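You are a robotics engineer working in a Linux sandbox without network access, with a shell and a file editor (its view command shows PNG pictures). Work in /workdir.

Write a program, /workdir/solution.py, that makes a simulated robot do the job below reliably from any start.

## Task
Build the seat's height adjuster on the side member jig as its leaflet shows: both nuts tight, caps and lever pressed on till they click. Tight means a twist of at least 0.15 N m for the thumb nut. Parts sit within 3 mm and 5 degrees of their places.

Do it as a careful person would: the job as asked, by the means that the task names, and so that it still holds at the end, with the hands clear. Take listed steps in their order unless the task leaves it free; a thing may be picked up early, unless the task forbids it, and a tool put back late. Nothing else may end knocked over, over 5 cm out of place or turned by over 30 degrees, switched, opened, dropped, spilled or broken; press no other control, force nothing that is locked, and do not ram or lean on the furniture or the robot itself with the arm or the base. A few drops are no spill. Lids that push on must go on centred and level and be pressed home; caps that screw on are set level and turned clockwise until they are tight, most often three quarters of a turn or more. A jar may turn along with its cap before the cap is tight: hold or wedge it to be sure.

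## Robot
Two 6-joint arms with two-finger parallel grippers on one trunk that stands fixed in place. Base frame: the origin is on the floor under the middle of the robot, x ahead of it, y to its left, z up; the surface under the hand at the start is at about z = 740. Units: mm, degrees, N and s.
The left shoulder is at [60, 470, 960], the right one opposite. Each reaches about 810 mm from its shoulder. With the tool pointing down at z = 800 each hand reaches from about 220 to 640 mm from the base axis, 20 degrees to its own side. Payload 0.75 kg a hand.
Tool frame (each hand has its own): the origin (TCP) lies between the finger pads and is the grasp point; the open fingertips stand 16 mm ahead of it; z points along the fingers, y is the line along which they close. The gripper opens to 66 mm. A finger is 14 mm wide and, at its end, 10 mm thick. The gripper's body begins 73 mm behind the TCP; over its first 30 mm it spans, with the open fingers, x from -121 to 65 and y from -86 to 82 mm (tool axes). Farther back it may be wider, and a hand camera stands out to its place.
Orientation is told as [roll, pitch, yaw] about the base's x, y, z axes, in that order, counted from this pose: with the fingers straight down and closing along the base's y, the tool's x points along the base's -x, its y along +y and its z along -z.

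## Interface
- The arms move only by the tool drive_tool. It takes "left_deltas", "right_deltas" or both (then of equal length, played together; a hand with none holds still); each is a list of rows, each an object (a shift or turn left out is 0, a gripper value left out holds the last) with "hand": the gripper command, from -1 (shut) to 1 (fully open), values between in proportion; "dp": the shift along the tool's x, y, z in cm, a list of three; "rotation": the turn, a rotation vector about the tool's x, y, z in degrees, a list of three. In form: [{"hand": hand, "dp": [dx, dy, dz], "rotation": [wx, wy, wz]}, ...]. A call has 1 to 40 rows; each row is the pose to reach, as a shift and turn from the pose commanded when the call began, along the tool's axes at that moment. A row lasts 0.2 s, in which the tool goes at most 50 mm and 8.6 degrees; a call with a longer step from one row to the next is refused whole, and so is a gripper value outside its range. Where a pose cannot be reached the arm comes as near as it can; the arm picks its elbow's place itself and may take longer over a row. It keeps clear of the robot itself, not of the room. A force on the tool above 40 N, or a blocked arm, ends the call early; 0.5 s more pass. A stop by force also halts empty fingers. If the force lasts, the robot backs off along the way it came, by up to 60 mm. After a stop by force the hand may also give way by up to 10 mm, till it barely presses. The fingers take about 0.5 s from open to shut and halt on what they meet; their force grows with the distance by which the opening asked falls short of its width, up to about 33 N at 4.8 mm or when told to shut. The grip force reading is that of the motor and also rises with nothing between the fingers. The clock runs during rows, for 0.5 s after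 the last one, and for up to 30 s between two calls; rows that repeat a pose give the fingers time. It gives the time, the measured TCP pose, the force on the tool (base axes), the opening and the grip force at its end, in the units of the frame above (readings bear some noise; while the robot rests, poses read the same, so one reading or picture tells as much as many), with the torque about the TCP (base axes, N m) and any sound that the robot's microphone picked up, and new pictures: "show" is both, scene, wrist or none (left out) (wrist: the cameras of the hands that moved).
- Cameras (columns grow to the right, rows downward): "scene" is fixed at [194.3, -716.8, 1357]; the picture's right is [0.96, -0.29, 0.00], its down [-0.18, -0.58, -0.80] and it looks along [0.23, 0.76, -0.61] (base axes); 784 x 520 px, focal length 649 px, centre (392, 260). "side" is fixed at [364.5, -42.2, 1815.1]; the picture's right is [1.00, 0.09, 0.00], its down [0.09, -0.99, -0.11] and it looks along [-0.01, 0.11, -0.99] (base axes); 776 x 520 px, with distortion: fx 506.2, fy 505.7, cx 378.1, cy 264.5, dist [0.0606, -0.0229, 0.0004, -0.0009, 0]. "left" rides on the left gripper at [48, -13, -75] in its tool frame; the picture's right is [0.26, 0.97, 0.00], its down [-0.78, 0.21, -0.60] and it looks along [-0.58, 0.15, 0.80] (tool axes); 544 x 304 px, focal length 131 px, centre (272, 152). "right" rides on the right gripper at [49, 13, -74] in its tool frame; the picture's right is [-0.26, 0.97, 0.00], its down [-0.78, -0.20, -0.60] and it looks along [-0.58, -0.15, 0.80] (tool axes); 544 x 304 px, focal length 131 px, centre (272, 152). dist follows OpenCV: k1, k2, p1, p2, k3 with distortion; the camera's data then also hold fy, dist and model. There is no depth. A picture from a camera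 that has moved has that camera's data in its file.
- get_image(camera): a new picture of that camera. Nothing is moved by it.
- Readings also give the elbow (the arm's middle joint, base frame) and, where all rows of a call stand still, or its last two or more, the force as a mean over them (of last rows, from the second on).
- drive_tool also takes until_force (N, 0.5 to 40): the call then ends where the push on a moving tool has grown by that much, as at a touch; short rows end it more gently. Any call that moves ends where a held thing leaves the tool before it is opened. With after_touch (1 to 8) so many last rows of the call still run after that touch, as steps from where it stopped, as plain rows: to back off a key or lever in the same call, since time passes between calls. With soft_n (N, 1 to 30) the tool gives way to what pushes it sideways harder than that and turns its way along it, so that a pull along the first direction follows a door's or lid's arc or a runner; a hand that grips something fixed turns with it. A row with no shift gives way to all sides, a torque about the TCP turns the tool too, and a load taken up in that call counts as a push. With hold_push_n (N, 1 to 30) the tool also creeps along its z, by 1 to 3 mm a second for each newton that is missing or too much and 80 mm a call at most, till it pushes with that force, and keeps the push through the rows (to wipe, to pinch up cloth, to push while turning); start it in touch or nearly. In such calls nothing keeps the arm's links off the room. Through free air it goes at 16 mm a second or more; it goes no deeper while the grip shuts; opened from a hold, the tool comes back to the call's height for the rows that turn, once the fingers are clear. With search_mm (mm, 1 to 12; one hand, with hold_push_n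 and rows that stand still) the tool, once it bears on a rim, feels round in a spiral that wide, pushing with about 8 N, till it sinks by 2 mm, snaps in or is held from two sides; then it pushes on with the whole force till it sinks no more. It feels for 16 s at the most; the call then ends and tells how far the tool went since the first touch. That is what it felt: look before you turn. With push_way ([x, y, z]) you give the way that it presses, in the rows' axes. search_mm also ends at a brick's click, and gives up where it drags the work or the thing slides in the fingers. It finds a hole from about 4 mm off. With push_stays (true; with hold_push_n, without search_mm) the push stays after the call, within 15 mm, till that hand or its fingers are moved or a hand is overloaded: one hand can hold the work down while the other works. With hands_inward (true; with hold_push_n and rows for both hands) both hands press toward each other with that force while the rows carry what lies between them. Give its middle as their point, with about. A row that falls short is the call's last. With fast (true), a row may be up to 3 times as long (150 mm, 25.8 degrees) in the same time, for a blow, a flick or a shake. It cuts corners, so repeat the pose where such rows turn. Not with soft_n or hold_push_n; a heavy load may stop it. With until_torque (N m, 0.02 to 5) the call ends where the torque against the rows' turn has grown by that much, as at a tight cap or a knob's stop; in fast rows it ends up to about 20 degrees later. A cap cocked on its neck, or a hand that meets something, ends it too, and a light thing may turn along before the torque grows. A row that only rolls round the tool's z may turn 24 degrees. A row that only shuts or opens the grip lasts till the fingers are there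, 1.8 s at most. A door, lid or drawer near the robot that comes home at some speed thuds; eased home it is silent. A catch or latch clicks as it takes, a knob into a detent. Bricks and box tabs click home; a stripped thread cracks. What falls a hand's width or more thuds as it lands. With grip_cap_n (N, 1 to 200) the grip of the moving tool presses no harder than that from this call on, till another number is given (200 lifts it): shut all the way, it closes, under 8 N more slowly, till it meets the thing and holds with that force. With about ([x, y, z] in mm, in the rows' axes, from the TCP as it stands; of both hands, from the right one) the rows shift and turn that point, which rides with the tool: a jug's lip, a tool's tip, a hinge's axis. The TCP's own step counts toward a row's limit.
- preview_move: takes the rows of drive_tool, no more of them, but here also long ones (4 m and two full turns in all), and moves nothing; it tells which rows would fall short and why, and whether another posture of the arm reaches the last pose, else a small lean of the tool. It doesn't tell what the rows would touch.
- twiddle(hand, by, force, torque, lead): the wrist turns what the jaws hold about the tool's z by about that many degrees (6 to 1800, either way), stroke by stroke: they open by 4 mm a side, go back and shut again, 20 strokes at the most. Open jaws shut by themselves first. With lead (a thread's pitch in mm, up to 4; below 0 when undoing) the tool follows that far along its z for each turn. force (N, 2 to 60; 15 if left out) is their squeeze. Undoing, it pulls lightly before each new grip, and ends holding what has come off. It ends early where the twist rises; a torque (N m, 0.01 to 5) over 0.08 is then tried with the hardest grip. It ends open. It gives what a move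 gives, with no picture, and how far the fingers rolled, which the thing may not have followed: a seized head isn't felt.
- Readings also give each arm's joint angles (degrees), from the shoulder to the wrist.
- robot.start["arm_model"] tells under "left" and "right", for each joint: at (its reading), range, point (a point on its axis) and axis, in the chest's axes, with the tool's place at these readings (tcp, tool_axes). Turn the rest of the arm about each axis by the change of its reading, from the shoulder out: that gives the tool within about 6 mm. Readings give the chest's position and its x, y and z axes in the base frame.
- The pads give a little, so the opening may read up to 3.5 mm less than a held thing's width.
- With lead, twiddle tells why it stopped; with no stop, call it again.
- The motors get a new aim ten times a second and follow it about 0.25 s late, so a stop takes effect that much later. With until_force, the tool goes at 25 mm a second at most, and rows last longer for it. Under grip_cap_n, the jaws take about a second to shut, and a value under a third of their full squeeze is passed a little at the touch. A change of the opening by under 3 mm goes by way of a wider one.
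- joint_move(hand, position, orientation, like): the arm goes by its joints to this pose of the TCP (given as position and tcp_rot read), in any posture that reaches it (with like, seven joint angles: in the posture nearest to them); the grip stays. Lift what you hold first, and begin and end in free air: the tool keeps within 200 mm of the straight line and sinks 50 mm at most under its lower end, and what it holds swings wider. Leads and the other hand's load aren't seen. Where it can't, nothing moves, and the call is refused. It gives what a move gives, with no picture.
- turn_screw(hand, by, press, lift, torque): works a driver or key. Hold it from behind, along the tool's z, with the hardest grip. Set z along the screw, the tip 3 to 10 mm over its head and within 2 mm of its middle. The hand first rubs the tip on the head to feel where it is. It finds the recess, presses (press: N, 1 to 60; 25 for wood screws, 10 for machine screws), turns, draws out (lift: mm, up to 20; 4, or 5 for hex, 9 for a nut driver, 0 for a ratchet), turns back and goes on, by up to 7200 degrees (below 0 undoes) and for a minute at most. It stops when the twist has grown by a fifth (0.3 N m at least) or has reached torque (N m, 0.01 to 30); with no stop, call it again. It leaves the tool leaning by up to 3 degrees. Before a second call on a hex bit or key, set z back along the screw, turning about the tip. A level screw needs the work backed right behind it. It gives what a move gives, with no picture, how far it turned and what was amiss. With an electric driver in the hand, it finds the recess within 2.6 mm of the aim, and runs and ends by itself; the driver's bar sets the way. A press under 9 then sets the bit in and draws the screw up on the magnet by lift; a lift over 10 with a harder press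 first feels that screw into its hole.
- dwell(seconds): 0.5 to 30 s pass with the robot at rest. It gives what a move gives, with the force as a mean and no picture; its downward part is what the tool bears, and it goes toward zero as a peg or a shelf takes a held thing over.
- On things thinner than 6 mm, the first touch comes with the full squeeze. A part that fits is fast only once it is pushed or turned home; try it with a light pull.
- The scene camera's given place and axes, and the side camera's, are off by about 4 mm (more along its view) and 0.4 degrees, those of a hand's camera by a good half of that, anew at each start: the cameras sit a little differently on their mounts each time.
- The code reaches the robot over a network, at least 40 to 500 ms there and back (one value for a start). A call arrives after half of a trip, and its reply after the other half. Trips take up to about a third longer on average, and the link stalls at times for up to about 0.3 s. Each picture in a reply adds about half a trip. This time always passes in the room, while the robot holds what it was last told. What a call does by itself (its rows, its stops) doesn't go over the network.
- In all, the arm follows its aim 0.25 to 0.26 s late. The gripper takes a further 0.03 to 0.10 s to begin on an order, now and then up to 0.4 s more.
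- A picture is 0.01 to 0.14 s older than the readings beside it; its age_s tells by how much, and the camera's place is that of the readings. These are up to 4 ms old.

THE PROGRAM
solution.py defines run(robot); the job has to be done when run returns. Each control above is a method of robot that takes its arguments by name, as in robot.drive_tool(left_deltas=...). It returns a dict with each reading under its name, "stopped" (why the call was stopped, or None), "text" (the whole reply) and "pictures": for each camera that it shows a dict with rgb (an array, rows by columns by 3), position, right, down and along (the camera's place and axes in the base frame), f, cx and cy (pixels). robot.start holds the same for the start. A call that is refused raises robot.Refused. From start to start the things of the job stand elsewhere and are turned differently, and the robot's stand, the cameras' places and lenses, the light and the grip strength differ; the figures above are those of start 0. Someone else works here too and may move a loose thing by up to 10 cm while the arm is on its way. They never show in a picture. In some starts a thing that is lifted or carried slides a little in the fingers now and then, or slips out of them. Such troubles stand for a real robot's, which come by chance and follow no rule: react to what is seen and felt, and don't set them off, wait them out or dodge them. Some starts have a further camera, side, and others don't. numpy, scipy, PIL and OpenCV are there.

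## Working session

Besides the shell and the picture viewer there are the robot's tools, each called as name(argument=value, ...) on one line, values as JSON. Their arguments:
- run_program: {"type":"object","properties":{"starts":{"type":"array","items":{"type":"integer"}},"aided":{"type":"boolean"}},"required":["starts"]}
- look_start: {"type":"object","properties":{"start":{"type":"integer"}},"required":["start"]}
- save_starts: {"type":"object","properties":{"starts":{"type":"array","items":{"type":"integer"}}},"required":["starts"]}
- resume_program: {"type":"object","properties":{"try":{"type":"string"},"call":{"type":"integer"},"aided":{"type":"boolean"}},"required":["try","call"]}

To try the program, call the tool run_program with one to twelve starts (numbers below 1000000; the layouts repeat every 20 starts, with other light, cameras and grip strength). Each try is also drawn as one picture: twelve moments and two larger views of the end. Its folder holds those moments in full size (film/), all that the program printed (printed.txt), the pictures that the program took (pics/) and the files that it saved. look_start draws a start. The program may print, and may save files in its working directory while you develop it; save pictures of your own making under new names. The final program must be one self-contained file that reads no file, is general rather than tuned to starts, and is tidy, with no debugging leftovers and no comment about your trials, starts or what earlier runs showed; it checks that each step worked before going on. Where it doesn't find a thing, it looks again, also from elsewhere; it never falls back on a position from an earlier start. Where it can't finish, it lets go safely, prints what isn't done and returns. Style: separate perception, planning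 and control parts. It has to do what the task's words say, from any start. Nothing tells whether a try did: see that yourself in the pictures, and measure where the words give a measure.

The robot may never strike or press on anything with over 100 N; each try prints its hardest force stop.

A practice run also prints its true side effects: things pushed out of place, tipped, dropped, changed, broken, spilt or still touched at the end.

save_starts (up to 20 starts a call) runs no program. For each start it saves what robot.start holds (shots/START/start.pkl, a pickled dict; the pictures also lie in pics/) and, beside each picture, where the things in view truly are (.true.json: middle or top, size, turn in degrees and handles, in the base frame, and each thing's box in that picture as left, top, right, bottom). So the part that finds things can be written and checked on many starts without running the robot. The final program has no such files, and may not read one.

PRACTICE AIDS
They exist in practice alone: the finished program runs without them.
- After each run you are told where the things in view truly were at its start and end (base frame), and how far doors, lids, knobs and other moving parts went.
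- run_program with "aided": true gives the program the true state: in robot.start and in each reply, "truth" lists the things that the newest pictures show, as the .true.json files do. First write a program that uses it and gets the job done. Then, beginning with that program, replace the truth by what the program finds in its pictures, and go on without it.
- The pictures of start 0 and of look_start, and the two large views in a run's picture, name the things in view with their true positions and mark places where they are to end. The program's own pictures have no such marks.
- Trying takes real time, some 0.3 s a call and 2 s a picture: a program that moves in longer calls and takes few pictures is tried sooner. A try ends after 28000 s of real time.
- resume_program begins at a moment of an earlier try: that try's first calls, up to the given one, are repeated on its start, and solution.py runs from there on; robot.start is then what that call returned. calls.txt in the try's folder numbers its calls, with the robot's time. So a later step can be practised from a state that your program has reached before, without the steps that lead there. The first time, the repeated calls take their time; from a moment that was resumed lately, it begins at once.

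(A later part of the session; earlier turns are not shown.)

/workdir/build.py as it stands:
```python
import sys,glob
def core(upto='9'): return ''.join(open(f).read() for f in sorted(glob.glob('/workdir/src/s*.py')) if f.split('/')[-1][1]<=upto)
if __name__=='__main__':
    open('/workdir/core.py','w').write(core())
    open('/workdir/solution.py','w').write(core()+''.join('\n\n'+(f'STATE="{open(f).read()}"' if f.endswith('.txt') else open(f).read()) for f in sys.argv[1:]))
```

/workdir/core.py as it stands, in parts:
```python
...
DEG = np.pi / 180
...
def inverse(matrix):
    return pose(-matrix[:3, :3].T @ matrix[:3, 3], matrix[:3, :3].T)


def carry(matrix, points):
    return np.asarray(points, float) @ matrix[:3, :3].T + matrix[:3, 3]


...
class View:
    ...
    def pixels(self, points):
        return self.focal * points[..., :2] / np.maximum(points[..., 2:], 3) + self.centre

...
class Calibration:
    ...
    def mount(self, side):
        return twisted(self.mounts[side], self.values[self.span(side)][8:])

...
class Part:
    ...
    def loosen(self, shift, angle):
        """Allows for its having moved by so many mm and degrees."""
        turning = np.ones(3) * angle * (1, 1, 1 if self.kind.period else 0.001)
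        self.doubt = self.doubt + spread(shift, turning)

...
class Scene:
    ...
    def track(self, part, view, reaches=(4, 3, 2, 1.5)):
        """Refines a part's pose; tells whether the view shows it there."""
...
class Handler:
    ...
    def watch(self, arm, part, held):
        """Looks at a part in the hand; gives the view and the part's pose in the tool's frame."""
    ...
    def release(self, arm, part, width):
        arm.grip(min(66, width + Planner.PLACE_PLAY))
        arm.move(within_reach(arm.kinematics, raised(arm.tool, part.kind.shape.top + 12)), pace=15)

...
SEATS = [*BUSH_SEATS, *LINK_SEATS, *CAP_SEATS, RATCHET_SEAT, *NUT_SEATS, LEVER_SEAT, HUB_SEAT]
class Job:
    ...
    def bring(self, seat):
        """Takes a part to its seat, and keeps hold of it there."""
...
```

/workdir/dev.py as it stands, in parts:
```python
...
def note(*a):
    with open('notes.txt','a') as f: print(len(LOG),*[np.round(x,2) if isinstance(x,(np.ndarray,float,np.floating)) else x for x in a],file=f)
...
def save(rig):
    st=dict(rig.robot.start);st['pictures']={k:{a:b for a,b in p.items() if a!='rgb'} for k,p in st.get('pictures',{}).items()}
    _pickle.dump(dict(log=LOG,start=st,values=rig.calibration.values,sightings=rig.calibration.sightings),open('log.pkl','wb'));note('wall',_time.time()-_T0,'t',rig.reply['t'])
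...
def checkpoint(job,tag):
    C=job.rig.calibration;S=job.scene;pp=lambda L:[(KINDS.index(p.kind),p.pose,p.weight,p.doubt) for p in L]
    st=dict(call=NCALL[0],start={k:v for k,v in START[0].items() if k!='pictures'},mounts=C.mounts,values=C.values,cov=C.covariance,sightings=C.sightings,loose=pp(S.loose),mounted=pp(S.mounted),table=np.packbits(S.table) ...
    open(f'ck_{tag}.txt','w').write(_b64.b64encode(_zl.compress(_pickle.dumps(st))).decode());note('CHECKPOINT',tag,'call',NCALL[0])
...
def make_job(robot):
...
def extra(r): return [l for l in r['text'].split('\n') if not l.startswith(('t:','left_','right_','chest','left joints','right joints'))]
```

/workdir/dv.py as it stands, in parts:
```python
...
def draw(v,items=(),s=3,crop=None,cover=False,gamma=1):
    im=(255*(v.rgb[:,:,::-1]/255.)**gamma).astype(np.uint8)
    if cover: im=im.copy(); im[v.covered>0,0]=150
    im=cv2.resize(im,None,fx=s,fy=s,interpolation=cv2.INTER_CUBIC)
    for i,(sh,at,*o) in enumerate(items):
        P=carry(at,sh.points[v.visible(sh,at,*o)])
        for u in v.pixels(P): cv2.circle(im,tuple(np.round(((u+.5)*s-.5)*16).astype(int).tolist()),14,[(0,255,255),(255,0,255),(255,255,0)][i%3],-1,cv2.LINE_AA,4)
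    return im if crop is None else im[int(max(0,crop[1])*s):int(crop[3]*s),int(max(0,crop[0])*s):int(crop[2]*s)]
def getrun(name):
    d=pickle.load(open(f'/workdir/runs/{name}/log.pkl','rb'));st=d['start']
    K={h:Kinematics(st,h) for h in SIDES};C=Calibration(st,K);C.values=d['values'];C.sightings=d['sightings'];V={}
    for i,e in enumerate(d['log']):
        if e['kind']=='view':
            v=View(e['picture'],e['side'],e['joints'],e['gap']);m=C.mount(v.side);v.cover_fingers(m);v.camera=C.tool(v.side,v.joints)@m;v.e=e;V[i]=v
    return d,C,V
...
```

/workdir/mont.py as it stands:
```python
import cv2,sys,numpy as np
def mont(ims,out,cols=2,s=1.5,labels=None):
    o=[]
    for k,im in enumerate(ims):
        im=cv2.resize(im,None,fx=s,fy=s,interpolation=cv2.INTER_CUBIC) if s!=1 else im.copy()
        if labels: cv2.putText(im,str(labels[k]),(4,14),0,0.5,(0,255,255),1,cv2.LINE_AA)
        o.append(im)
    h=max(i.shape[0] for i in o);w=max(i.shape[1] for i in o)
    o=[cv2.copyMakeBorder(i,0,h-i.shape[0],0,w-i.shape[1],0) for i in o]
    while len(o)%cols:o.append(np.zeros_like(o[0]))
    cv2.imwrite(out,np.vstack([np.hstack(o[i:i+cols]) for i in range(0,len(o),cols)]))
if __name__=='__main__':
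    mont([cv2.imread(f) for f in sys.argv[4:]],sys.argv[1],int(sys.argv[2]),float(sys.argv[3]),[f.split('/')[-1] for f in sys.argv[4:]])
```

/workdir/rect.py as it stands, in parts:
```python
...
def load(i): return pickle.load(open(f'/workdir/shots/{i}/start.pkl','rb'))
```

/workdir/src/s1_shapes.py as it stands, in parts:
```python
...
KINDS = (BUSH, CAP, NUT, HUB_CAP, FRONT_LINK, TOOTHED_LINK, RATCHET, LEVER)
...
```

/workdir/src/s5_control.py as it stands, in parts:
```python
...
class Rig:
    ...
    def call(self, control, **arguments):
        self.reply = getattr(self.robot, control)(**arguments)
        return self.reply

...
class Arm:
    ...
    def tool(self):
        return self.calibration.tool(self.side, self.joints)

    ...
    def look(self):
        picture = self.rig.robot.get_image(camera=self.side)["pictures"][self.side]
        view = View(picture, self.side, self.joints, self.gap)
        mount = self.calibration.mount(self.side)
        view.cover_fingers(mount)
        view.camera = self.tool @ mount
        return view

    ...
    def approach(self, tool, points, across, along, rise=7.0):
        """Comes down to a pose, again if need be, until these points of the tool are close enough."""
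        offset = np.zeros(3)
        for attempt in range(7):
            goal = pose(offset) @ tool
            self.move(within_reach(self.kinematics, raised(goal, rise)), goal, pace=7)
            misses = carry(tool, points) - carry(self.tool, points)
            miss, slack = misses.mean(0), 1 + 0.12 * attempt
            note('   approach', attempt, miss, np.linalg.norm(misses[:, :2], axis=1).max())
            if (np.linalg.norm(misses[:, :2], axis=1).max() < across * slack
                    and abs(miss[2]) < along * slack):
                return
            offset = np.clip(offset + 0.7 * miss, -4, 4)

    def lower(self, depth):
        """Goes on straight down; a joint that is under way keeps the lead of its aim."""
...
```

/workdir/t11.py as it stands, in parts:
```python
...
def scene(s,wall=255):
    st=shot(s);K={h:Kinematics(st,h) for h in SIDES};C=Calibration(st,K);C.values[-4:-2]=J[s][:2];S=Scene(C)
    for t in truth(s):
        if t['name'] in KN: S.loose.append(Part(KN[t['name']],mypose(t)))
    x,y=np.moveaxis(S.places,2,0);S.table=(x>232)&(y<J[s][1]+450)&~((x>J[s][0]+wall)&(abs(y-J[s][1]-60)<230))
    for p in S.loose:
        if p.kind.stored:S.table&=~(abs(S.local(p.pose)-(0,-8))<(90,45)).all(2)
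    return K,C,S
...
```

run_program(starts=[0,9])

```text
start 0: the program ran to its end; ended at 397 s after 230 calls; force stops 0; side effects: none; picture: runs/013_start0/film.png
truly, at the start (base frame, mm): pivot bush middle [364.0, 300.0, 745.0], turned 172.0 degrees; pivot bush middle [306.0, 288.0, 745.0], turned -123.0 degrees; front link middle [505.0, 277.0, 755.0], turned -79.0 degrees; toothed link middle [537.0, 100.0, 755.0], turned -79.0 degrees; ratchet unit middle [524.0, -85.0, 760.0], turned -94.0 degrees; retaining cap middle [277.0, 397.0, 747.0], turned 39.0 degrees; retaining cap middle [333.0, 370.0, 747.0], turned -93.0 degrees; retaining cap middle [380.0, 247.0, 747.0], turned 2.0 degrees; retaining cap middle [255.0, 311.0, 747.0], turned -93.0 degrees; thumb nut middle [398.0, -147.0, 748.0], turned -121.0 degrees; thumb nut middle [354.0, -314.0, 748.0], turned 51.0 degrees; height lever middle [569.0, -170.0, 748.0], turned -13.0 degrees; hub cap middle [317.0, -188.0, 747.0], turned -75.0 degrees; link pad middle [523.0, 182.0, 746.0], turned -79.0 degrees; height adjuster leaflet middle [725.0, 135.0, 873.0], turned -90.0 degrees
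truly, at the end (base frame, mm): pivot bush middle [400.0, -25.0, 771.0], turned 112.0 degrees; pivot bush middle [399.0, 175.0, 771.0], turned -169.0 degrees; front link middle [352.0, 161.0, 771.0], turned 18.0 degrees; toothed link middle [356.0, -18.0, 771.0], turned -162.0 degrees; ratchet unit middle [400.0, 41.0, 786.0], turned -90.0 degrees; retaining cap middle [305.0, 145.0, 783.0], turned -21.0 degrees; retaining cap middle [305.0, -55.0, 783.0], turned -152.0 degrees; retaining cap middle [400.0, -25.0, 783.0], turned -58.0 degrees; retaining cap middle [400.0, 175.0, 783.0], turned -141.0 degrees; thumb nut middle [398.0, -147.0, 748.0], turned -121.0 degrees; thumb nut middle [354.0, -314.0, 748.0], turned 51.0 degrees; height lever middle [569.0, -170.0, 748.0], turned -13.0 degrees; hub cap middle [317.0, -188.0, 747.0], turned -75.0 degrees; link pad middle [523.0, 182.0, 746.0], turned -79.0 degrees; height adjuster leaflet middle [725.0, 135.0, 873.0], turned -90.0 degrees

start 9: the program ran to its end; ended at 459 s after 244 calls; force stops 0; side effects: none; picture: runs/013_start9/film.png
truly, at the start (base frame, mm): pivot bush middle [245.0, -257.0, 745.0], turned 71.0 degrees; pivot bush middle [421.0, 58.0, 745.0], turned 179.0 degrees; front link middle [555.0, 72.0, 755.0], turned -90.0 degrees; toothed link middle [553.0, -108.0, 755.0], turned -90.0 degrees; ratchet unit middle [549.0, -259.0, 760.0], turned -76.0 degrees; retaining cap middle [348.0, 200.0, 747.0], turned -77.0 degrees; retaining cap middle [357.0, 67.0, 747.0], turned 4.0 degrees; retaining cap middle [257.0, -152.0, 747.0], turned -65.0 degrees; retaining cap middle [399.0, 157.0, 747.0], turned 35.0 degrees; thumb nut middle [270.0, -376.0, 748.0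], turned 8.0 degrees; thumb nut middle [324.0, -325.0, 748.0], turned 20.0 degrees; height lever middle [503.0, -390.0, 748.0], turned 32.0 degrees; hub cap middle [363.0, -432.0, 747.0], turned 175.0 degrees; link pad middle [554.0, -25.0, 746.0], turned -90.0 degrees; knurled nut middle [545.0, -620.0, 748.0], turned 90.0 degrees; gearbox cover middle [549.0, -710.0, 748.0], turned -90.0 degrees
truly, at the end (base frame, mm): pivot bush middle [400.0, -225.0, 771.0], turned 100.0 degrees; pivot bush middle [400.0, -24.0, 771.0], turned 109.0 degrees; front link middle [352.0, -39.0, 771.0], turned 18.0 degrees; toothed link middle [357.0, -218.0, 771.0], turned -162.0 degrees; ratchet unit middle [400.0, -158.0, 786.0], turned -90.0 degrees; retaining cap middle [305.0, -55.0, 783.0], turned -141.0 degrees; retaining cap middle [400.0, -25.0, 783.0], turned -56.0 degrees; retaining cap middle [400.0, -225.0, 783.0], turned -36.0 degrees; retaining cap middle [305.0, -255.0, 783.0], turned 19.0 degrees; thumb nut middle [270.0, -376.0, 748.0], turned 8.0 degrees; thumb nut middle [324.0, -325.0, 748.0], turned 20.0 degrees; height lever middle [503.0, -390.0, 748.0], turned 32.0 degrees; hub cap middle [363.0, -432.0, 747.0], turned 175.0 degrees; link pad middle [554.0, -25.0, 746.0], turned -90.0 degrees; orange work shirt middle [517.0, 680.0, 742.0]; height adjuster leaflet middle [740.0, -247.0, 873.0], turned -86.0 degrees
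```

```bash
cd /workdir && grep -v "  track" runs/013_start0/notes.txt; grep -v "  track" runs/013_start9/notes.txt | grep -v " jig "
```

```text
40 CHECKPOINT 0 call 40
40 bush on the rear pivot left cost 0.8 tilt 6.0 False
46    approach 0 [ 1.5  -1.25  1.62] 1.95
47    approach 1 [-1.7   1.43 -0.84] 2.22
48    approach 2 [-0.78 -0.43  0.15] 0.89
52 jig 184 0.85 [ 0.43 -1.21  0.49]
52 miss [-1.5  -0.26 28.46] [ 0.59 -1.    0.  ] held [ 2.76 -0.19 20.93]
53    approach 0 [ 1.28 -0.85  1.03] 1.53
54    approach 1 [-0.   -1.72  2.14] 1.72
55    approach 2 [-0.55  0.58 -1.87] 0.8
55 entry [ 0.55 -0.58 24.37]
56 in [ 0.83 -0.66 14.78] wanted 14 [ 3.1 -2.6  4. ]
57 down [ 0.63 -0.73  0.01] [ 0.1 -0.3  8.9] []
58 seated [ 0.57 -0.66  0.11]
61 CHECKPOINT 1 call 61
61 bush on the front pivot left cost 0.36 tilt 0.0 False
66    approach 0 [ 0.8  -0.4   0.61] 0.9
70 jig 218 0.94 [-0.22 -0.46  0.17]
70 miss [-0.87 -0.5  29.82] [ 0.19  0.15 -0.14] held [-0.29 -0.19 20.03]
71    approach 0 [ 0.55  0.57 -0.89] 0.79
71 entry [-0.55 -0.57 23.39]
72 in [-0.37  0.09 13.39] wanted 14 [-0.7  1.5  3.7]
73 down [ 0.33 -0.32 -0.17] [ 1.  -1.  10.7] []
74 seated [ 0.37 -0.37  0.  ]
77 CHECKPOINT 2 call 77
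77 toothed link left cost 1.73 tilt 6.0 False
82    approach 0 [ 1.23 -1.09  1.34] 1.64
83    approach 1 [-1.81  1.36  0.45] 2.26
84    approach 2 [ 2.34 -2.26  3.79] 3.25
85    approach 3 [-0.38  0.8  -2.74] 0.89
86    approach 4 [-1.04  1.43 -3.44] 1.77
87    approach 5 [ 1.83 -0.88  2.03] 2.03
88    approach 6 [-0.37  0.59  0.15] 0.7
92 jig 235 0.92 [ 0.63 -1.19  0.27]
92 miss [ 1.04 -3.04 23.7 ] [-0.48 -0.22  0.04] held [-18.42   0.15  17.15]
93    approach 0 [ 0.04 -1.53  2.94] 1.62
94    approach 1 [ 1.03 -0.32 -0.16] 1.1
94 entry [-1.03  0.32 20.36]
95 jig 221 0.95 [ 0.63 -1.42  0.06]
95 miss [ 0.98 -0.82 20.54] [-0.44 -0.66  0.06] held [-18.53   0.18  17.12]
96    approach 0 [ 1.35 -3.01  2.56] 3.3
97    approach 1 [0.58 0.3  0.51] 0.67
97 entry [-0.58 -0.3   9.69]
98 in [-0.26  0.52  0.2 ] wanted 1.7 [  8.8 -12.2  11. ]
98 down [-0.26  0.52  0.2 ] [  8.8 -12.2  11. ] []
99 seated [-0.36  0.46  0.53]
102 CHECKPOINT 3 call 102
102 front link left cost 0.03 tilt 0.0 False
107    approach 0 [-0.12 -0.43 -0.49] 0.45
111 jig 168 0.92 [ 0.59 -0.03  0.42]
111 miss [ 1.43 -0.26 24.71] [-0.97  0.78 -0.38] held [ 1.28 -0.2  17.04]
112    approach 0 [ 0.24 -0.26 -0.19] 0.49
112 entry [-0.24  0.26 20.39]
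113 jig 161 0.88 [ 0.57 -0.23  0.32]
113 miss [ 0.04 -0.51 20.26] [-0.15  0.3  -0.3 ] held [ 1.35 -0.19 17.18]
114    approach 0 [ 0.34 -0.84  0.27] 0.96
115    approach 1 [-1.21  1.41 -0.4 ] 2.06
116    approach 2 [0.56 0.22 0.47] 0.63
116 entry [-0.56 -0.22  9.73]
117 in [-0.8   0.44  2.13] wanted 1.7 [ 2.2 -1.8  2.8]
118 down [-0.79  0.15 -0.56] [-0.9  0.7  5. ] []
119 seated [-0.92  0.09 -0.38]
122 CHECKPOINT 4 call 122
122 cap on the rear pivot left cost 0.75 tilt 6.0 False
127    approach 0 [-0.15 -0.    0.15] 0.15
131 jig 153 0.97 [ 0.37 -0.68  0.03]
131 miss [-1.47 -0.73 16.52] [ 1.26  0.87 -0.13] held [ 1.77 -0.   21.98]
132    approach 0 [ 1.49 -0.74  0.57] 1.66
133    approach 1 [ 0.22 -0.67  1.66] 0.7
133 entry [-0.22  0.67 10.84]
134 in [ 0.73 -0.76  6.25] wanted 4 [ 2.2 -4.2  4.4]
135 down [ 1.1  -1.22 -0.02] [ 5.3 -8.8 10. ] []
136 push 7 [ 0.36 -1.02 -0.8 ] [ 2.7 -5.7  9.6] 253.1 ['heard: snap']
137 seated [ 0.61 -0.89 -0.96]
141 CHECKPOINT 5 call 141
141 cap on the front pivot left cost 0.65 tilt 8.0 False
146    approach 0 [ 0.65 -0.6   0.48] 0.89
150 jig 246 0.92 [-0.36 -0.4   0.03]
150 miss [ 0.59  0.44 18.65] [ 1.2  -0.28 -0.14] held [-0.25  0.23 21.14]
151    approach 0 [ 0.13 -0.33  1.32] 0.35
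151 entry [-0.13  0.33 11.18]
152 in [0.57 0.29 5.52] wanted 4 [ 2.1 -1.6  4.4]
153 down [0.71 0.1  0.15] [ 1.3 -3.7  7.8] []
154 push 7 [ 0.96 -0.12 -0.16] [-0.2  0.1 11.5] 277.4 []
155 push 12 [ 0.63 -0.04 -0.84] [-3.1  0.5 16.7] 278.6 ['heard: snap']
156 seated [ 0.64  0.07 -0.88]
160 CHECKPOINT 6 call 160
160 cap on the rear rail pin left cost 0.89 tilt 6.0 False
165    approach 0 [-0.39 -0.12  0.28] 0.4
169 jig 253 0.83 [ 0.08 -0.39  0.44]
169 miss [-0.91 -0.9  17.74] [-0.42 -0.5   0.22] held [ 1.8  -0.32 21.59]
170    approach 0 [ 1.01 -1.93  1.22] 2.18
171    approach 1 [ 0.29  0.81 -1.14] 0.86
171 entry [-0.29 -0.81 13.64]
172 in [ 0.31 -0.36  2.47] wanted 4 [ 2.9 -4.1  3.2]
173 down [ 0.59 -0.58 -0.04] [-1.7  5.6  7.8] []
174 push 7 [ 0.59 -0.69 -0.04] [-2.8  6.   8.7] 310.0 []
175 push 12 [ 1.14 -0.66 -1.25] [-3.4  8.6 13.9] 311.2 ['heard: snap']
176 seated [ 1.27 -0.62 -1.41]
180 CHECKPOINT 7 call 180
180 cap on the front rail pin left cost 0.65 tilt 8.0 False
185    approach 0 [-0.42  0.38  0.38] 0.57
189 jig 279 0.86 [ 0.39 -0.34  1.01]
189 miss [-1.73 -1.4  18.25] [ 1.1   0.81 -0.  ] held [ 0.9  -0.02 21.31]
190    approach 0 [ 0.39 -1.02 -0.12] 1.09
191    approach 1 [-0.09 -0.6   2.3 ] 0.61
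192    approach 2 [-0.52  0.99 -0.36] 1.12
193    approach 3 [-0.7   0.71 -1.21] 1.0
193 entry [ 0.7  -0.71 13.71]
194 in [ 0.32 -0.21  3.83] wanted 4 [ 1.1 -1.1  5.3]
195 down [ 0.08 -0.33  0.36] [ 0.6 -0.4  8.3] []
196 push 7 [ 0.21 -0.46  0.06] [-0.3  0.7 11.1] 342.2 []
197 push 12 [ 0.22 -0.25 -0.83] [-2.4  2.8 18. ] 343.4 ['heard: snap']
198 seated [ 0.07  0.11 -0.76]
202 CHECKPOINT 8 call 202
202 ratchet unit right cost 2.87 tilt 12.0 False
208    approach 0 [1.07 0.11 1.46] 1.07
209    approach 1 [1.2  2.39 2.61] 2.67
210    approach 2 [-2.16 -2.64 -4.05] 3.41
211    approach 3 [2.32 3.03 2.01] 3.82
212    approach 4 [-1.05 -3.23 -2.06] 3.4
213    approach 5 [1.83 2.35 2.93] 2.98
214    approach 6 [-1.19  0.6  -0.46] 1.33
218 jig 224 0.82 [-0.39  0.16  0.05]
218 miss [-2.34 -2.44 41.99] [-1.04  0.33  0.36] held [ 6.59  0.13 35.93]
219    approach 0 [ 0.68  1.14 11.15] 1.44
220    approach 1 [0.3  1.33 3.18] 1.51
221    approach 2 [0.79 0.47 3.37] 0.94
222    approach 3 [ 1.26 -1.42  1.97] 1.95
223    approach 4 [0.62 1.06 5.7 ] 1.24
224    approach 5 [-0.91  0.69  2.34] 1.19
224 entry [ 0.89 -0.69 40.31]
225 in [-0.09 -1.16 31.01] wanted 34 [-4.3 -7.  -0.6]
226 down [-0.14 -1.07  0.68] [2.2 4.8 6.7] []
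227 seated [ 0.15 -1.04  0.7 ]
230 CHECKPOINT 9 call 230
230 wall 406.12 t 397.3
40 CHECKPOINT 0 call 40
40 bush on the rear pivot right cost 0.61 tilt 8.0 False
45    approach 0 [-0.19 -0.35  0.17] 0.4
49 miss [-0.39 -0.71 28.36] [-0.5   1.4  -0.06] held [ 1.84  0.45 21.18]
50    approach 0 [0.85 0.5  1.82] 0.98
51    approach 1 [-0.63 -0.36 -1.19] 0.72
51 entry [ 0.63  0.36 23.69]
52 in [-0.5  -0.44 13.37] wanted 14 [1.  1.1 4.2]
53 down [-0.37 -0.76  0.42] [1.5 3.4 8.9] []
54 seated [-0.45 -0.85  0.48]
57 CHECKPOINT 1 call 57
57 bush on the front pivot left cost 0.79 tilt 6.0 False
63    approach 0 [1.06 0.02 0.51] 1.06
67 miss [ 0.05 -0.07 29.34] [-0.13 -0.12 -0.13] held [ 2.49 -0.4  21.23]
68    approach 0 [ 0.09 -0.14 -0.57] 0.17
68 entry [-0.09  0.14 23.07]
69 in [-0.52  0.47 13.46] wanted 14 [ 2.2 -1.8  4. ]
70 down [-0.6   0.65  0.54] [ 2.  -1.5  8.3] []
71 seated [-0.43  0.52  0.5 ]
74 CHECKPOINT 2 call 74
74 toothed link right cost 5.13 tilt 9.99 False
80    approach 0 [1.24 0.75 2.44] 1.45
81    approach 1 [ 0.   -0.44 -1.78] 0.44
82    approach 2 [0.47 1.17 1.71] 1.26
83    approach 3 [-0.82 -0.12 -0.34] 0.83
87 miss [ 1.81  1.25 25.1 ] [ 2.33 -0.01 -0.24] held [11.57  0.58 15.58]
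88    approach 0 [0.27 2.03 2.46] 2.39
89    approach 1 [ 0.98 -0.79 -0.81] 1.29
89 entry [-0.98  0.79 21.01]
90 miss [ 0.29 -0.98 21.37] [ 1.   -0.22 -0.01] held [11.6   0.49 15.74]
91    approach 0 [1.02 1.4  0.72] 1.77
92    approach 1 [-0.59 -0.02  0.72] 0.63
92 entry [0.59 0.02 9.48]
93 in [0.47 0.05 2.64] wanted 1.7 [-0.6  0.4  7.7]
94 down [ 0.42 -0.06 -0.06] [-2.1  0.3  8.1] []
95 seated [ 0.43 -0.14  0.08]
98 CHECKPOINT 3 call 98
98 front link left cost 2.61 tilt 18.0 False
104    approach 0 [-1.1  -0.25  0.17] 1.13
108 miss [ 1.22 -2.02 24.55] [ 0.44 -0.32  0.04] held [ 2.77 -0.18 17.89]
109    approach 0 [ 1.67 -1.07  2.22] 2.17
110    approach 1 [-0.92 -1.33  0.32] 1.7
111    approach 2 [ 1.52 -0.87  3.82] 1.79
112    approach 3 [-0.83  1.68 -2.27] 2.07
113    approach 4 [ 0.32 -1.9   5.72] 2.09
114    approach 5 [ 0.19 -0.16  0.42] 0.26
114 entry [-0.19  0.16 19.78]
115 miss [ 0.38 -0.01 19.84] [-0.8  -0.19 -0.04] held [ 2.72 -0.21 17.94]
116    approach 0 [ 1.69 -1.54  2.93] 2.39
117    approach 1 [ 0.25  0.   -0.86] 0.4
117 entry [-0.25 -0.   11.06]
118 in [-0.63  1.11  0.54] wanted 1.7 [-0.5 -0.4  2.7]
119 down [-0.05 -0.39 -1.06] [ 1.2 -6.   9.6] []
120 seated [ 0.01 -0.42 -0.98]
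123 CHECKPOINT 4 call 123
123 cap on the rear pivot right cost 0.42 tilt 0.0 False
129    approach 0 [0.92 1.32 0.02] 1.61
130    approach 1 [-0.49 -1.02 -0.35] 1.13
134 miss [-0.61 -0.74 19.47] [0.42 1.04 0.16] held [ 2.06  0.23 21.81]
135    approach 0 [ 0.64  1.   -0.04] 1.19
136    approach 1 [ 0.95 -1.11  1.55] 1.46
137    approach 2 [-1.85  1.4  -0.22] 2.32
138    approach 3 [-0.33  0.05 -0.81] 0.33
138 entry [ 0.33 -0.05 13.31]
139 in [-0.34 -0.12  4.26] wanted 4 [2.  1.6 3.7]
140 down [ 0.03  0.14 -0.05] [ 0.4 -0.4  7.7] []
141 push 7 [ 0.46  0.57 -0.23] [ 0.2 -2.  11.5] 283.8 []
142 push 12 [ 0.56  0.02 -0.73] [-1.  -3.3 18.4] 285.0 ['heard: snap']
143 seated [ 0.55  0.01 -0.9 ]
147 CHECKPOINT 5 call 147
147 cap on the front pivot left cost 0.83 tilt 6.0 False
153    approach 0 [-0.45  0.56  1.07] 0.72
154    approach 1 [ 0.27 -0.74 -0.62] 0.78
158 miss [-1.69 -0.35 18.7 ] [ 0.84  0.45 -0.37] held [ 0.66  0.02 22.79]
159    approach 0 [ 0.61 -0.5  -1.22] 0.79
159 entry [-0.61  0.5  13.72]
160 in [-0.42  0.82  1.6 ] wanted 4 [-6.1  7.2  3.5]
161 down [-0.19  0.13  0.4 ] [ 2.9 -4.9  6.8] []
162 push 7 [ 0.   -0.06  0.3 ] [-2.6  2.4  8.2] 318.0 []
163 push 12 [ 0.07 -0.55 -0.62] [ 1.4  0.1 14.4] 319.3 ['heard: snap']
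164 seated [ 0.09 -0.03 -0.8 ]
168 CHECKPOINT 6 call 168
168 cap on the rear rail pin left cost 4.86 tilt 0.0 True
173    approach 0 [ 0.74 -0.93 -0.15] 1.18
181 cap on the rear rail pin right cost 0.4 tilt 0.0 False
187    approach 0 [1.09 3.45 2.66] 3.62
188    approach 1 [-1.35 -2.91 -0.35] 3.21
189    approach 2 [ 0.17 -0.59 -1.  ] 0.62
193 miss [-0.93  1.14 19.24] [-0.08  0.41 -0.06] held [ 1.6   0.05 21.94]
194    approach 0 [-0.03  0.72  0.16] 0.72
194 entry [ 0.03 -0.72 12.34]
195 in [-0.11 -0.4   3.87] wanted 4 [0.8 1.8 5.3]
196 down [-0.24 -0.08 -1.05] [-0.2  1.2  6.5] []
197 push 7 [-0.29  0.64 -2.33] [-3.3 -0.7 15.1] 381.4 ['heard: snap']
198 seated [-0.42  0.55 -1.93]
202 CHECKPOINT 7 call 202
202 cap on the front rail pin left cost 0.58 tilt 6.0 False
208    approach 0 [ 1.59 -0.06  0.08] 1.59
209    approach 1 [-2.03  0.31  0.06] 2.05
210    approach 2 [ 0.63 -0.75  1.25] 0.98
211    approach 3 [-0.38  0.86 -0.26] 0.94
215 miss [-1.54  0.2  17.29] [ 0.09  0.6  -0.05] held [ 3.19 -0.09 22.38]
216    approach 0 [ 0.51 -0.94  1.42] 1.07
217    approach 1 [-0.41 -0.21 -0.18] 0.46
217 entry [ 0.41  0.21 12.68]
218 in [-0.07  1.17  3.75] wanted 4 [ 1.2 -3.1  2.4]
219 down [0.05 0.63 1.15] [-5.8 11.3  7.8] []
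220 push 7 [0.14 0.43 0.95] [-5.6 10.8 10.1] 421.0 []
221 push 12 [ 0.13  0.33 -0.25] [-5.7 11.6 15.7] 422.3 ['heard: snap']
222 seated [ 0.14  0.56 -0.38]
226 CHECKPOINT 8 call 226
226 ratchet unit right cost 1.71 tilt 0.0 False
232    approach 0 [0.16 1.01 0.46] 1.03
236 miss [-2.17 -1.99 44.92] [-0.15  0.57 -0.01] held [ 0.09  0.06 34.46]
237    approach 0 [1.51 1.79 1.89] 2.34
238    approach 1 [ 0.65 -0.36  1.14] 0.76
238 entry [-0.66  0.36 41.4 ]
239 in [-0.27 -0.3  33.14] wanted 34 [ 2.4 -0.2  1.3]
240 down [-0.12 -0.07  0.71] [1.8 0.5 8.7] []
241 seated [ 0.07 -0.03  0.61]
244 CHECKPOINT 9 call 244
244 wall 450.67 t 458.9
```

View /workdir/runs/013_start0/film.png

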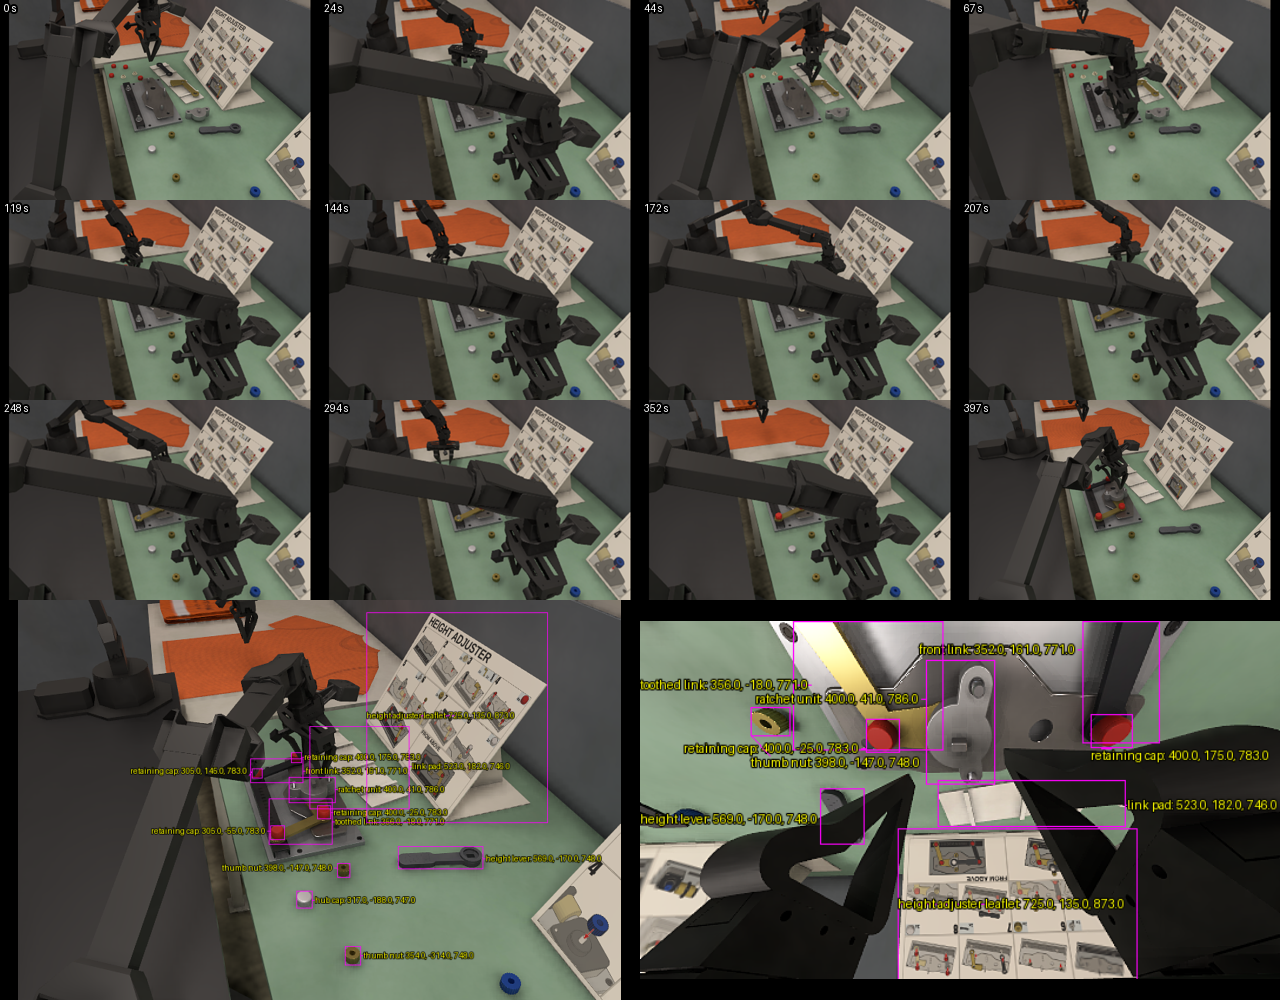

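```bash
cd /workdir
cat > t17.py <<'EOF'
import pickle,sys,glob,collections,re
for n in sorted(glob.glob(sys.argv[1])):
    d=pickle.load(open(n+'/log.pkl','rb'))
    for i,e in enumerate(d['log']):
        if e['kind']=='call':
            x=[l for l in e['reply']['text'].split('\n') if not l.startswith(('t:','left_','right_','chest','left joints','right joints')) and 'snap' not in l]
            if x: print(n,i+1,e['control'],x)
EOF
python3 t17.py 'runs/013*'; python3 - <<'EOF'
import pickle
d=pickle.load(open('/workdir/runs/013_start0/log.pkl','rb'))
print(d['log'][135]['reply']['text']); print([k for k in d['log'][135]['reply']])
EOF
cat > x7.py <<'EOF'
def run(robot):
    job=make_job(robot);H=job.handler
    try:
        for seat in SEATS[len(job.scene.mounted):10]:
            arm,part,leg,held,goal=job.bring(seat)
            checkpoint(job,'nut')
            _,held=H.watch(arm,part,held);note('seated',(part.pose-goal)[:3,3],'held',held[:3,3])
            for k in range(4):
                r=job.rig.call('twiddle',hand=arm.side,by=360,force=15,torque=0.25,lead=1.25);arm.command=None
                note('twiddle',(arm.tool@held-goal)[:3,3],arm.force,r['t'],arm.gap,arm.joints/DEG,extra(r))
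                part.loosen((.5,.5,2),1);job.scene.track(part,arm.look())
                if r['stopped']: break
            H.release(arm,part,leg.width);part.loosen((1,1,2),2)
            job.scene.track(part,arm.look());job.scene.mounted.append(part)
        checkpoint(job,len(job.scene.mounted))
    finally: save(job.rig)
EOF
sed -i 's/offset + 0.7 \* miss/offset + 0.35 * miss/' src/s5_control.py
python3 build.py runs/013_start0/ck_9.txt dev.py x7.py; tail -3 runs/013_start0/calls.txt
```

```text
t: 253.1
left_position: [397.1, -29.5, 795.0]
left_tcp_rot: [2.4, -6.6, -92.6]
left_wrist_force: [2.7, -5.7, 9.6]
left_mean force: [4.59, -7.7, 10.13]
left_ft_torque: [0.31, 0.11, 0.01]
left_finger_gap: 22.7
left_gripper_force: 33.0
left_joint angles: [55.3, 59.0, 0.0, 44.6, 2.2, 69.8, -37.8]
left_elbow: [222.1, 233.5, 1063.5]
right_position: [347.8, -476.3, 954.9]
right_tcp_rot: [2.9, -1.3, -0.2]
right_wrist_force: [-0.9, 0.1, -0.2]
right_mean force: [0.08, 0.15, -0.15]
right_ft_torque: [-0.02, 0.0, -0.01]
right_finger_gap: 65.9
right_gripper_force: 0.0
right_joint angles: [-3.4, -10.3, 0.0, 122.1, 3.3, 67.1, -4.5]
right_elbow: [61.1, -469.0, 1267.9]
left joints allow a turn about the tool's z of: [130.0, -210.0]
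chest position: [-0.3, 0.0, 960.1]
chest axes: [[1.0, 0.0, 0.0002], [0.0, 1.0, 0.0], [-0.0002, 0.0, 1.0]]
heard: snap
['stopped', 'text', 't', 'left_position', 'left_tcp_rot', 'left_wrist_force', 'left_mean force', 'left_ft_torque', 'left_finger_gap', 'left_gripper_force', 'left_joint angles', 'left_elbow', 'right_position', 'right_tcp_rot', 'right_wrist_force', 'right_mean force', 'right_ft_torque', 'right_finger_gap', 'right_gripper_force', 'right_joint angles', 'right_elbow', "left joints allow a turn about the tool's z of", 'chest position', 'chest axes', 'heard']
228 395.5 s drive_tool
229 397.3 s drive_tool
230 397.4 s get_image
```

resume_program(try="013_start0", call=230)

```text
start 0: the program ran to its end; ended at 460 s after 28 calls; force stops 0; side effects: none; picture: runs/014_start0/film.png
truly, at the start (base frame, mm): pivot bush middle [364.0, 300.0, 745.0], turned 172.0 degrees; pivot bush middle [306.0, 288.0, 745.0], turned -123.0 degrees; front link middle [505.0, 277.0, 755.0], turned -79.0 degrees; toothed link middle [537.0, 100.0, 755.0], turned -79.0 degrees; ratchet unit middle [524.0, -85.0, 760.0], turned -94.0 degrees; retaining cap middle [277.0, 397.0, 747.0], turned 39.0 degrees; retaining cap middle [333.0, 370.0, 747.0], turned -93.0 degrees; retaining cap middle [380.0, 247.0, 747.0], turned 2.0 degrees; retaining cap middle [255.0, 311.0, 747.0], turned -93.0 degrees; thumb nut middle [398.0, -147.0, 748.0], turned -121.0 degrees; thumb nut middle [354.0, -314.0, 748.0], turned 51.0 degrees; height lever middle [569.0, -170.0, 748.0], turned -13.0 degrees; hub cap middle [317.0, -188.0, 747.0], turned -75.0 degrees; link pad middle [523.0, 182.0, 746.0], turned -79.0 degrees; height adjuster leaflet middle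 [725.0, 135.0, 873.0], turned -90.0 degrees
truly, at the end (base frame, mm): pivot bush middle [400.0, -24.0, 771.0], turned 110.0 degrees; pivot bush middle [399.0, 175.0, 771.0], turned -167.0 degrees; front link middle [352.0, 161.0, 771.0], turned 18.0 degrees; toothed link middle [356.0, -18.0, 771.0], turned -162.0 degrees; ratchet unit middle [400.0, 43.0, 786.0], turned -90.0 degrees; retaining cap middle [305.0, 145.0, 783.0], turned -21.0 degrees; retaining cap middle [305.0, -55.0, 783.0], turned -152.0 degrees; retaining cap middle [400.0, -25.0, 783.0], turned -58.0 degrees; retaining cap middle [400.0, 175.0, 783.0], turned -140.0 degrees; thumb nut middle [378.0, 57.0, 804.0], turned 117.0 degrees; thumb nut middle [354.0, -314.0, 748.0], turned 51.0 degrees; height lever middle [569.0, -170.0, 748.0], turned -13.0 degrees; hub cap middle [317.0, -188.0, 747.0], turned -75.0 degrees; link pad middle [523.0, 182.0, 746.0], turned -79.0 degrees; height adjuster leaflet middle [725.0, 135.0, 873.0], turned -90.0 degrees
```

```bash
cd /workdir && cat runs/014_start0/notes.txt; cat > t18.py <<'EOF'
from dv import *
d,C,V=getrun(sys.argv[1]);lo,hi=int(sys.argv[2]),int(sys.argv[3]);ims=[]
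for i,v in V.items():
    if lo<=i<=hi:
        its=[(KINDS[k].shape,at) for k,at in v.e.get('parts',[])][-1:]
        u=v.pixels(carry(inverse(C.mount(v.side)),np.array([[0,0,25.]])))[0];r=int(sys.argv[4]) if len(sys.argv)>4 else 55
        im=draw(v,its,int(round(200/r)),(u[0]-r,u[1]-r,u[0]+r,u[1]+r*.6),gamma=.8).copy();cv2.putText(im,str(i),(5,20),0,.7,(0,255,0),2);ims.append(im)
n=3;ims=[cv2.resize(i,ims[0].shape[1::-1]) for i in ims];ims+=[0*ims[0]]*(-len(ims)%n)
cv2.imwrite('v/a.png',np.vstack([np.hstack(ims[i:i+n]) for i in range(0,len(ims),n)]))
EOF
python3 t18.py 014_start0 0 100
```

```text
0 nut on the far stud right cost 2.31 tilt 18.0 False
2   track 1 thumb nut True 0.89 0.79 [-0.14 -0.14 -0.13] [ 0.01 -0.    0.  ] z -0.17 gap 66.1
4   track 3 thumb nut True 0.8 0.81 [-0.5   0.1  -0.73] [ 0.   -0.02  0.  ] z -0.91 gap 35.8
5    approach 0 [1.38 1.28 1.05] 1.88
6    approach 1 [-1.72 -0.61 -0.76] 1.82
7    approach 2 [1.71 0.44 0.68] 1.76
8    approach 3 [-0.46 -0.54 -0.45] 0.71
10   track 9 thumb nut True 0.72 0.57 [-0.02  0.07  0.03] [-0.12 -0.62 -0.  ] z -0.88 gap 19.8
12   track 11 thumb nut True 0.66 0.59 [-0.04 -0.1  -0.57] [ 1.75 -0.89 -0.  ] z 76.59 gap 19.8
12 jig 283 0.95 [ 0.34  1.3  -0.56]
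12 miss [-36.81   7.68  22.36] [ 1.26 -1.37  0.05] held [ 6.76  0.04 24.53]
13    approach 0 [23.63 28.12 -7.6 ] 36.73
14    approach 1 [24.01 28.72 -4.41] 37.44
15    approach 2 [ 21.17  26.47 -15.17] 33.89
16    approach 3 [ 21.38  27.31 -12.38] 34.68
17    approach 4 [22.71 28.63 -3.59] 36.54
18    approach 5 [25.09 31.34  9.49] 40.15
19    approach 6 [ 21.68  26.98 -15.59] 34.61
19 entry [-21.68 -26.98  29.09]
20 in [-23.13 -27.12   4.05] wanted 5 [15.1 16.8 -0.5]
21 down [-22.93 -27.12   3.53] [10.3 10.2 10.8] []
21 CHECKPOINT nut call 251
22   track 21 thumb nut True 0.74 0.58 [-0.03 -0.22 -0.5 ] [-0.76 -0.1   0.  ] z 57.28 gap 19.8
22 seated [-22.74 -27.24   3.03] held [ 7.11  0.01 24.95]
23 twiddle [-45.61  -6.55  11.44] [4.1 4.4 2.2] 456.6 0.0 [ 50.46  73.33  21.71  19.85  81.76 158.75] ['fingers rolled: 240.0', 'strokes: 2', 'stopped: the grip shut on nothing']
24   track 23 thumb nut False 0.39 0.39 [-0.1   0.25  0.42] [-0.06 -0.25 -0.  ] z 57.7 gap 0.0
28   track 27 thumb nut True 0.53 0.36 [-0.37  0.98  0.97] [0.24 0.43 0.  ] z 58.22 gap 30.1
28 CHECKPOINT 10 call 258
28 wall 266.97 t 460.1
```

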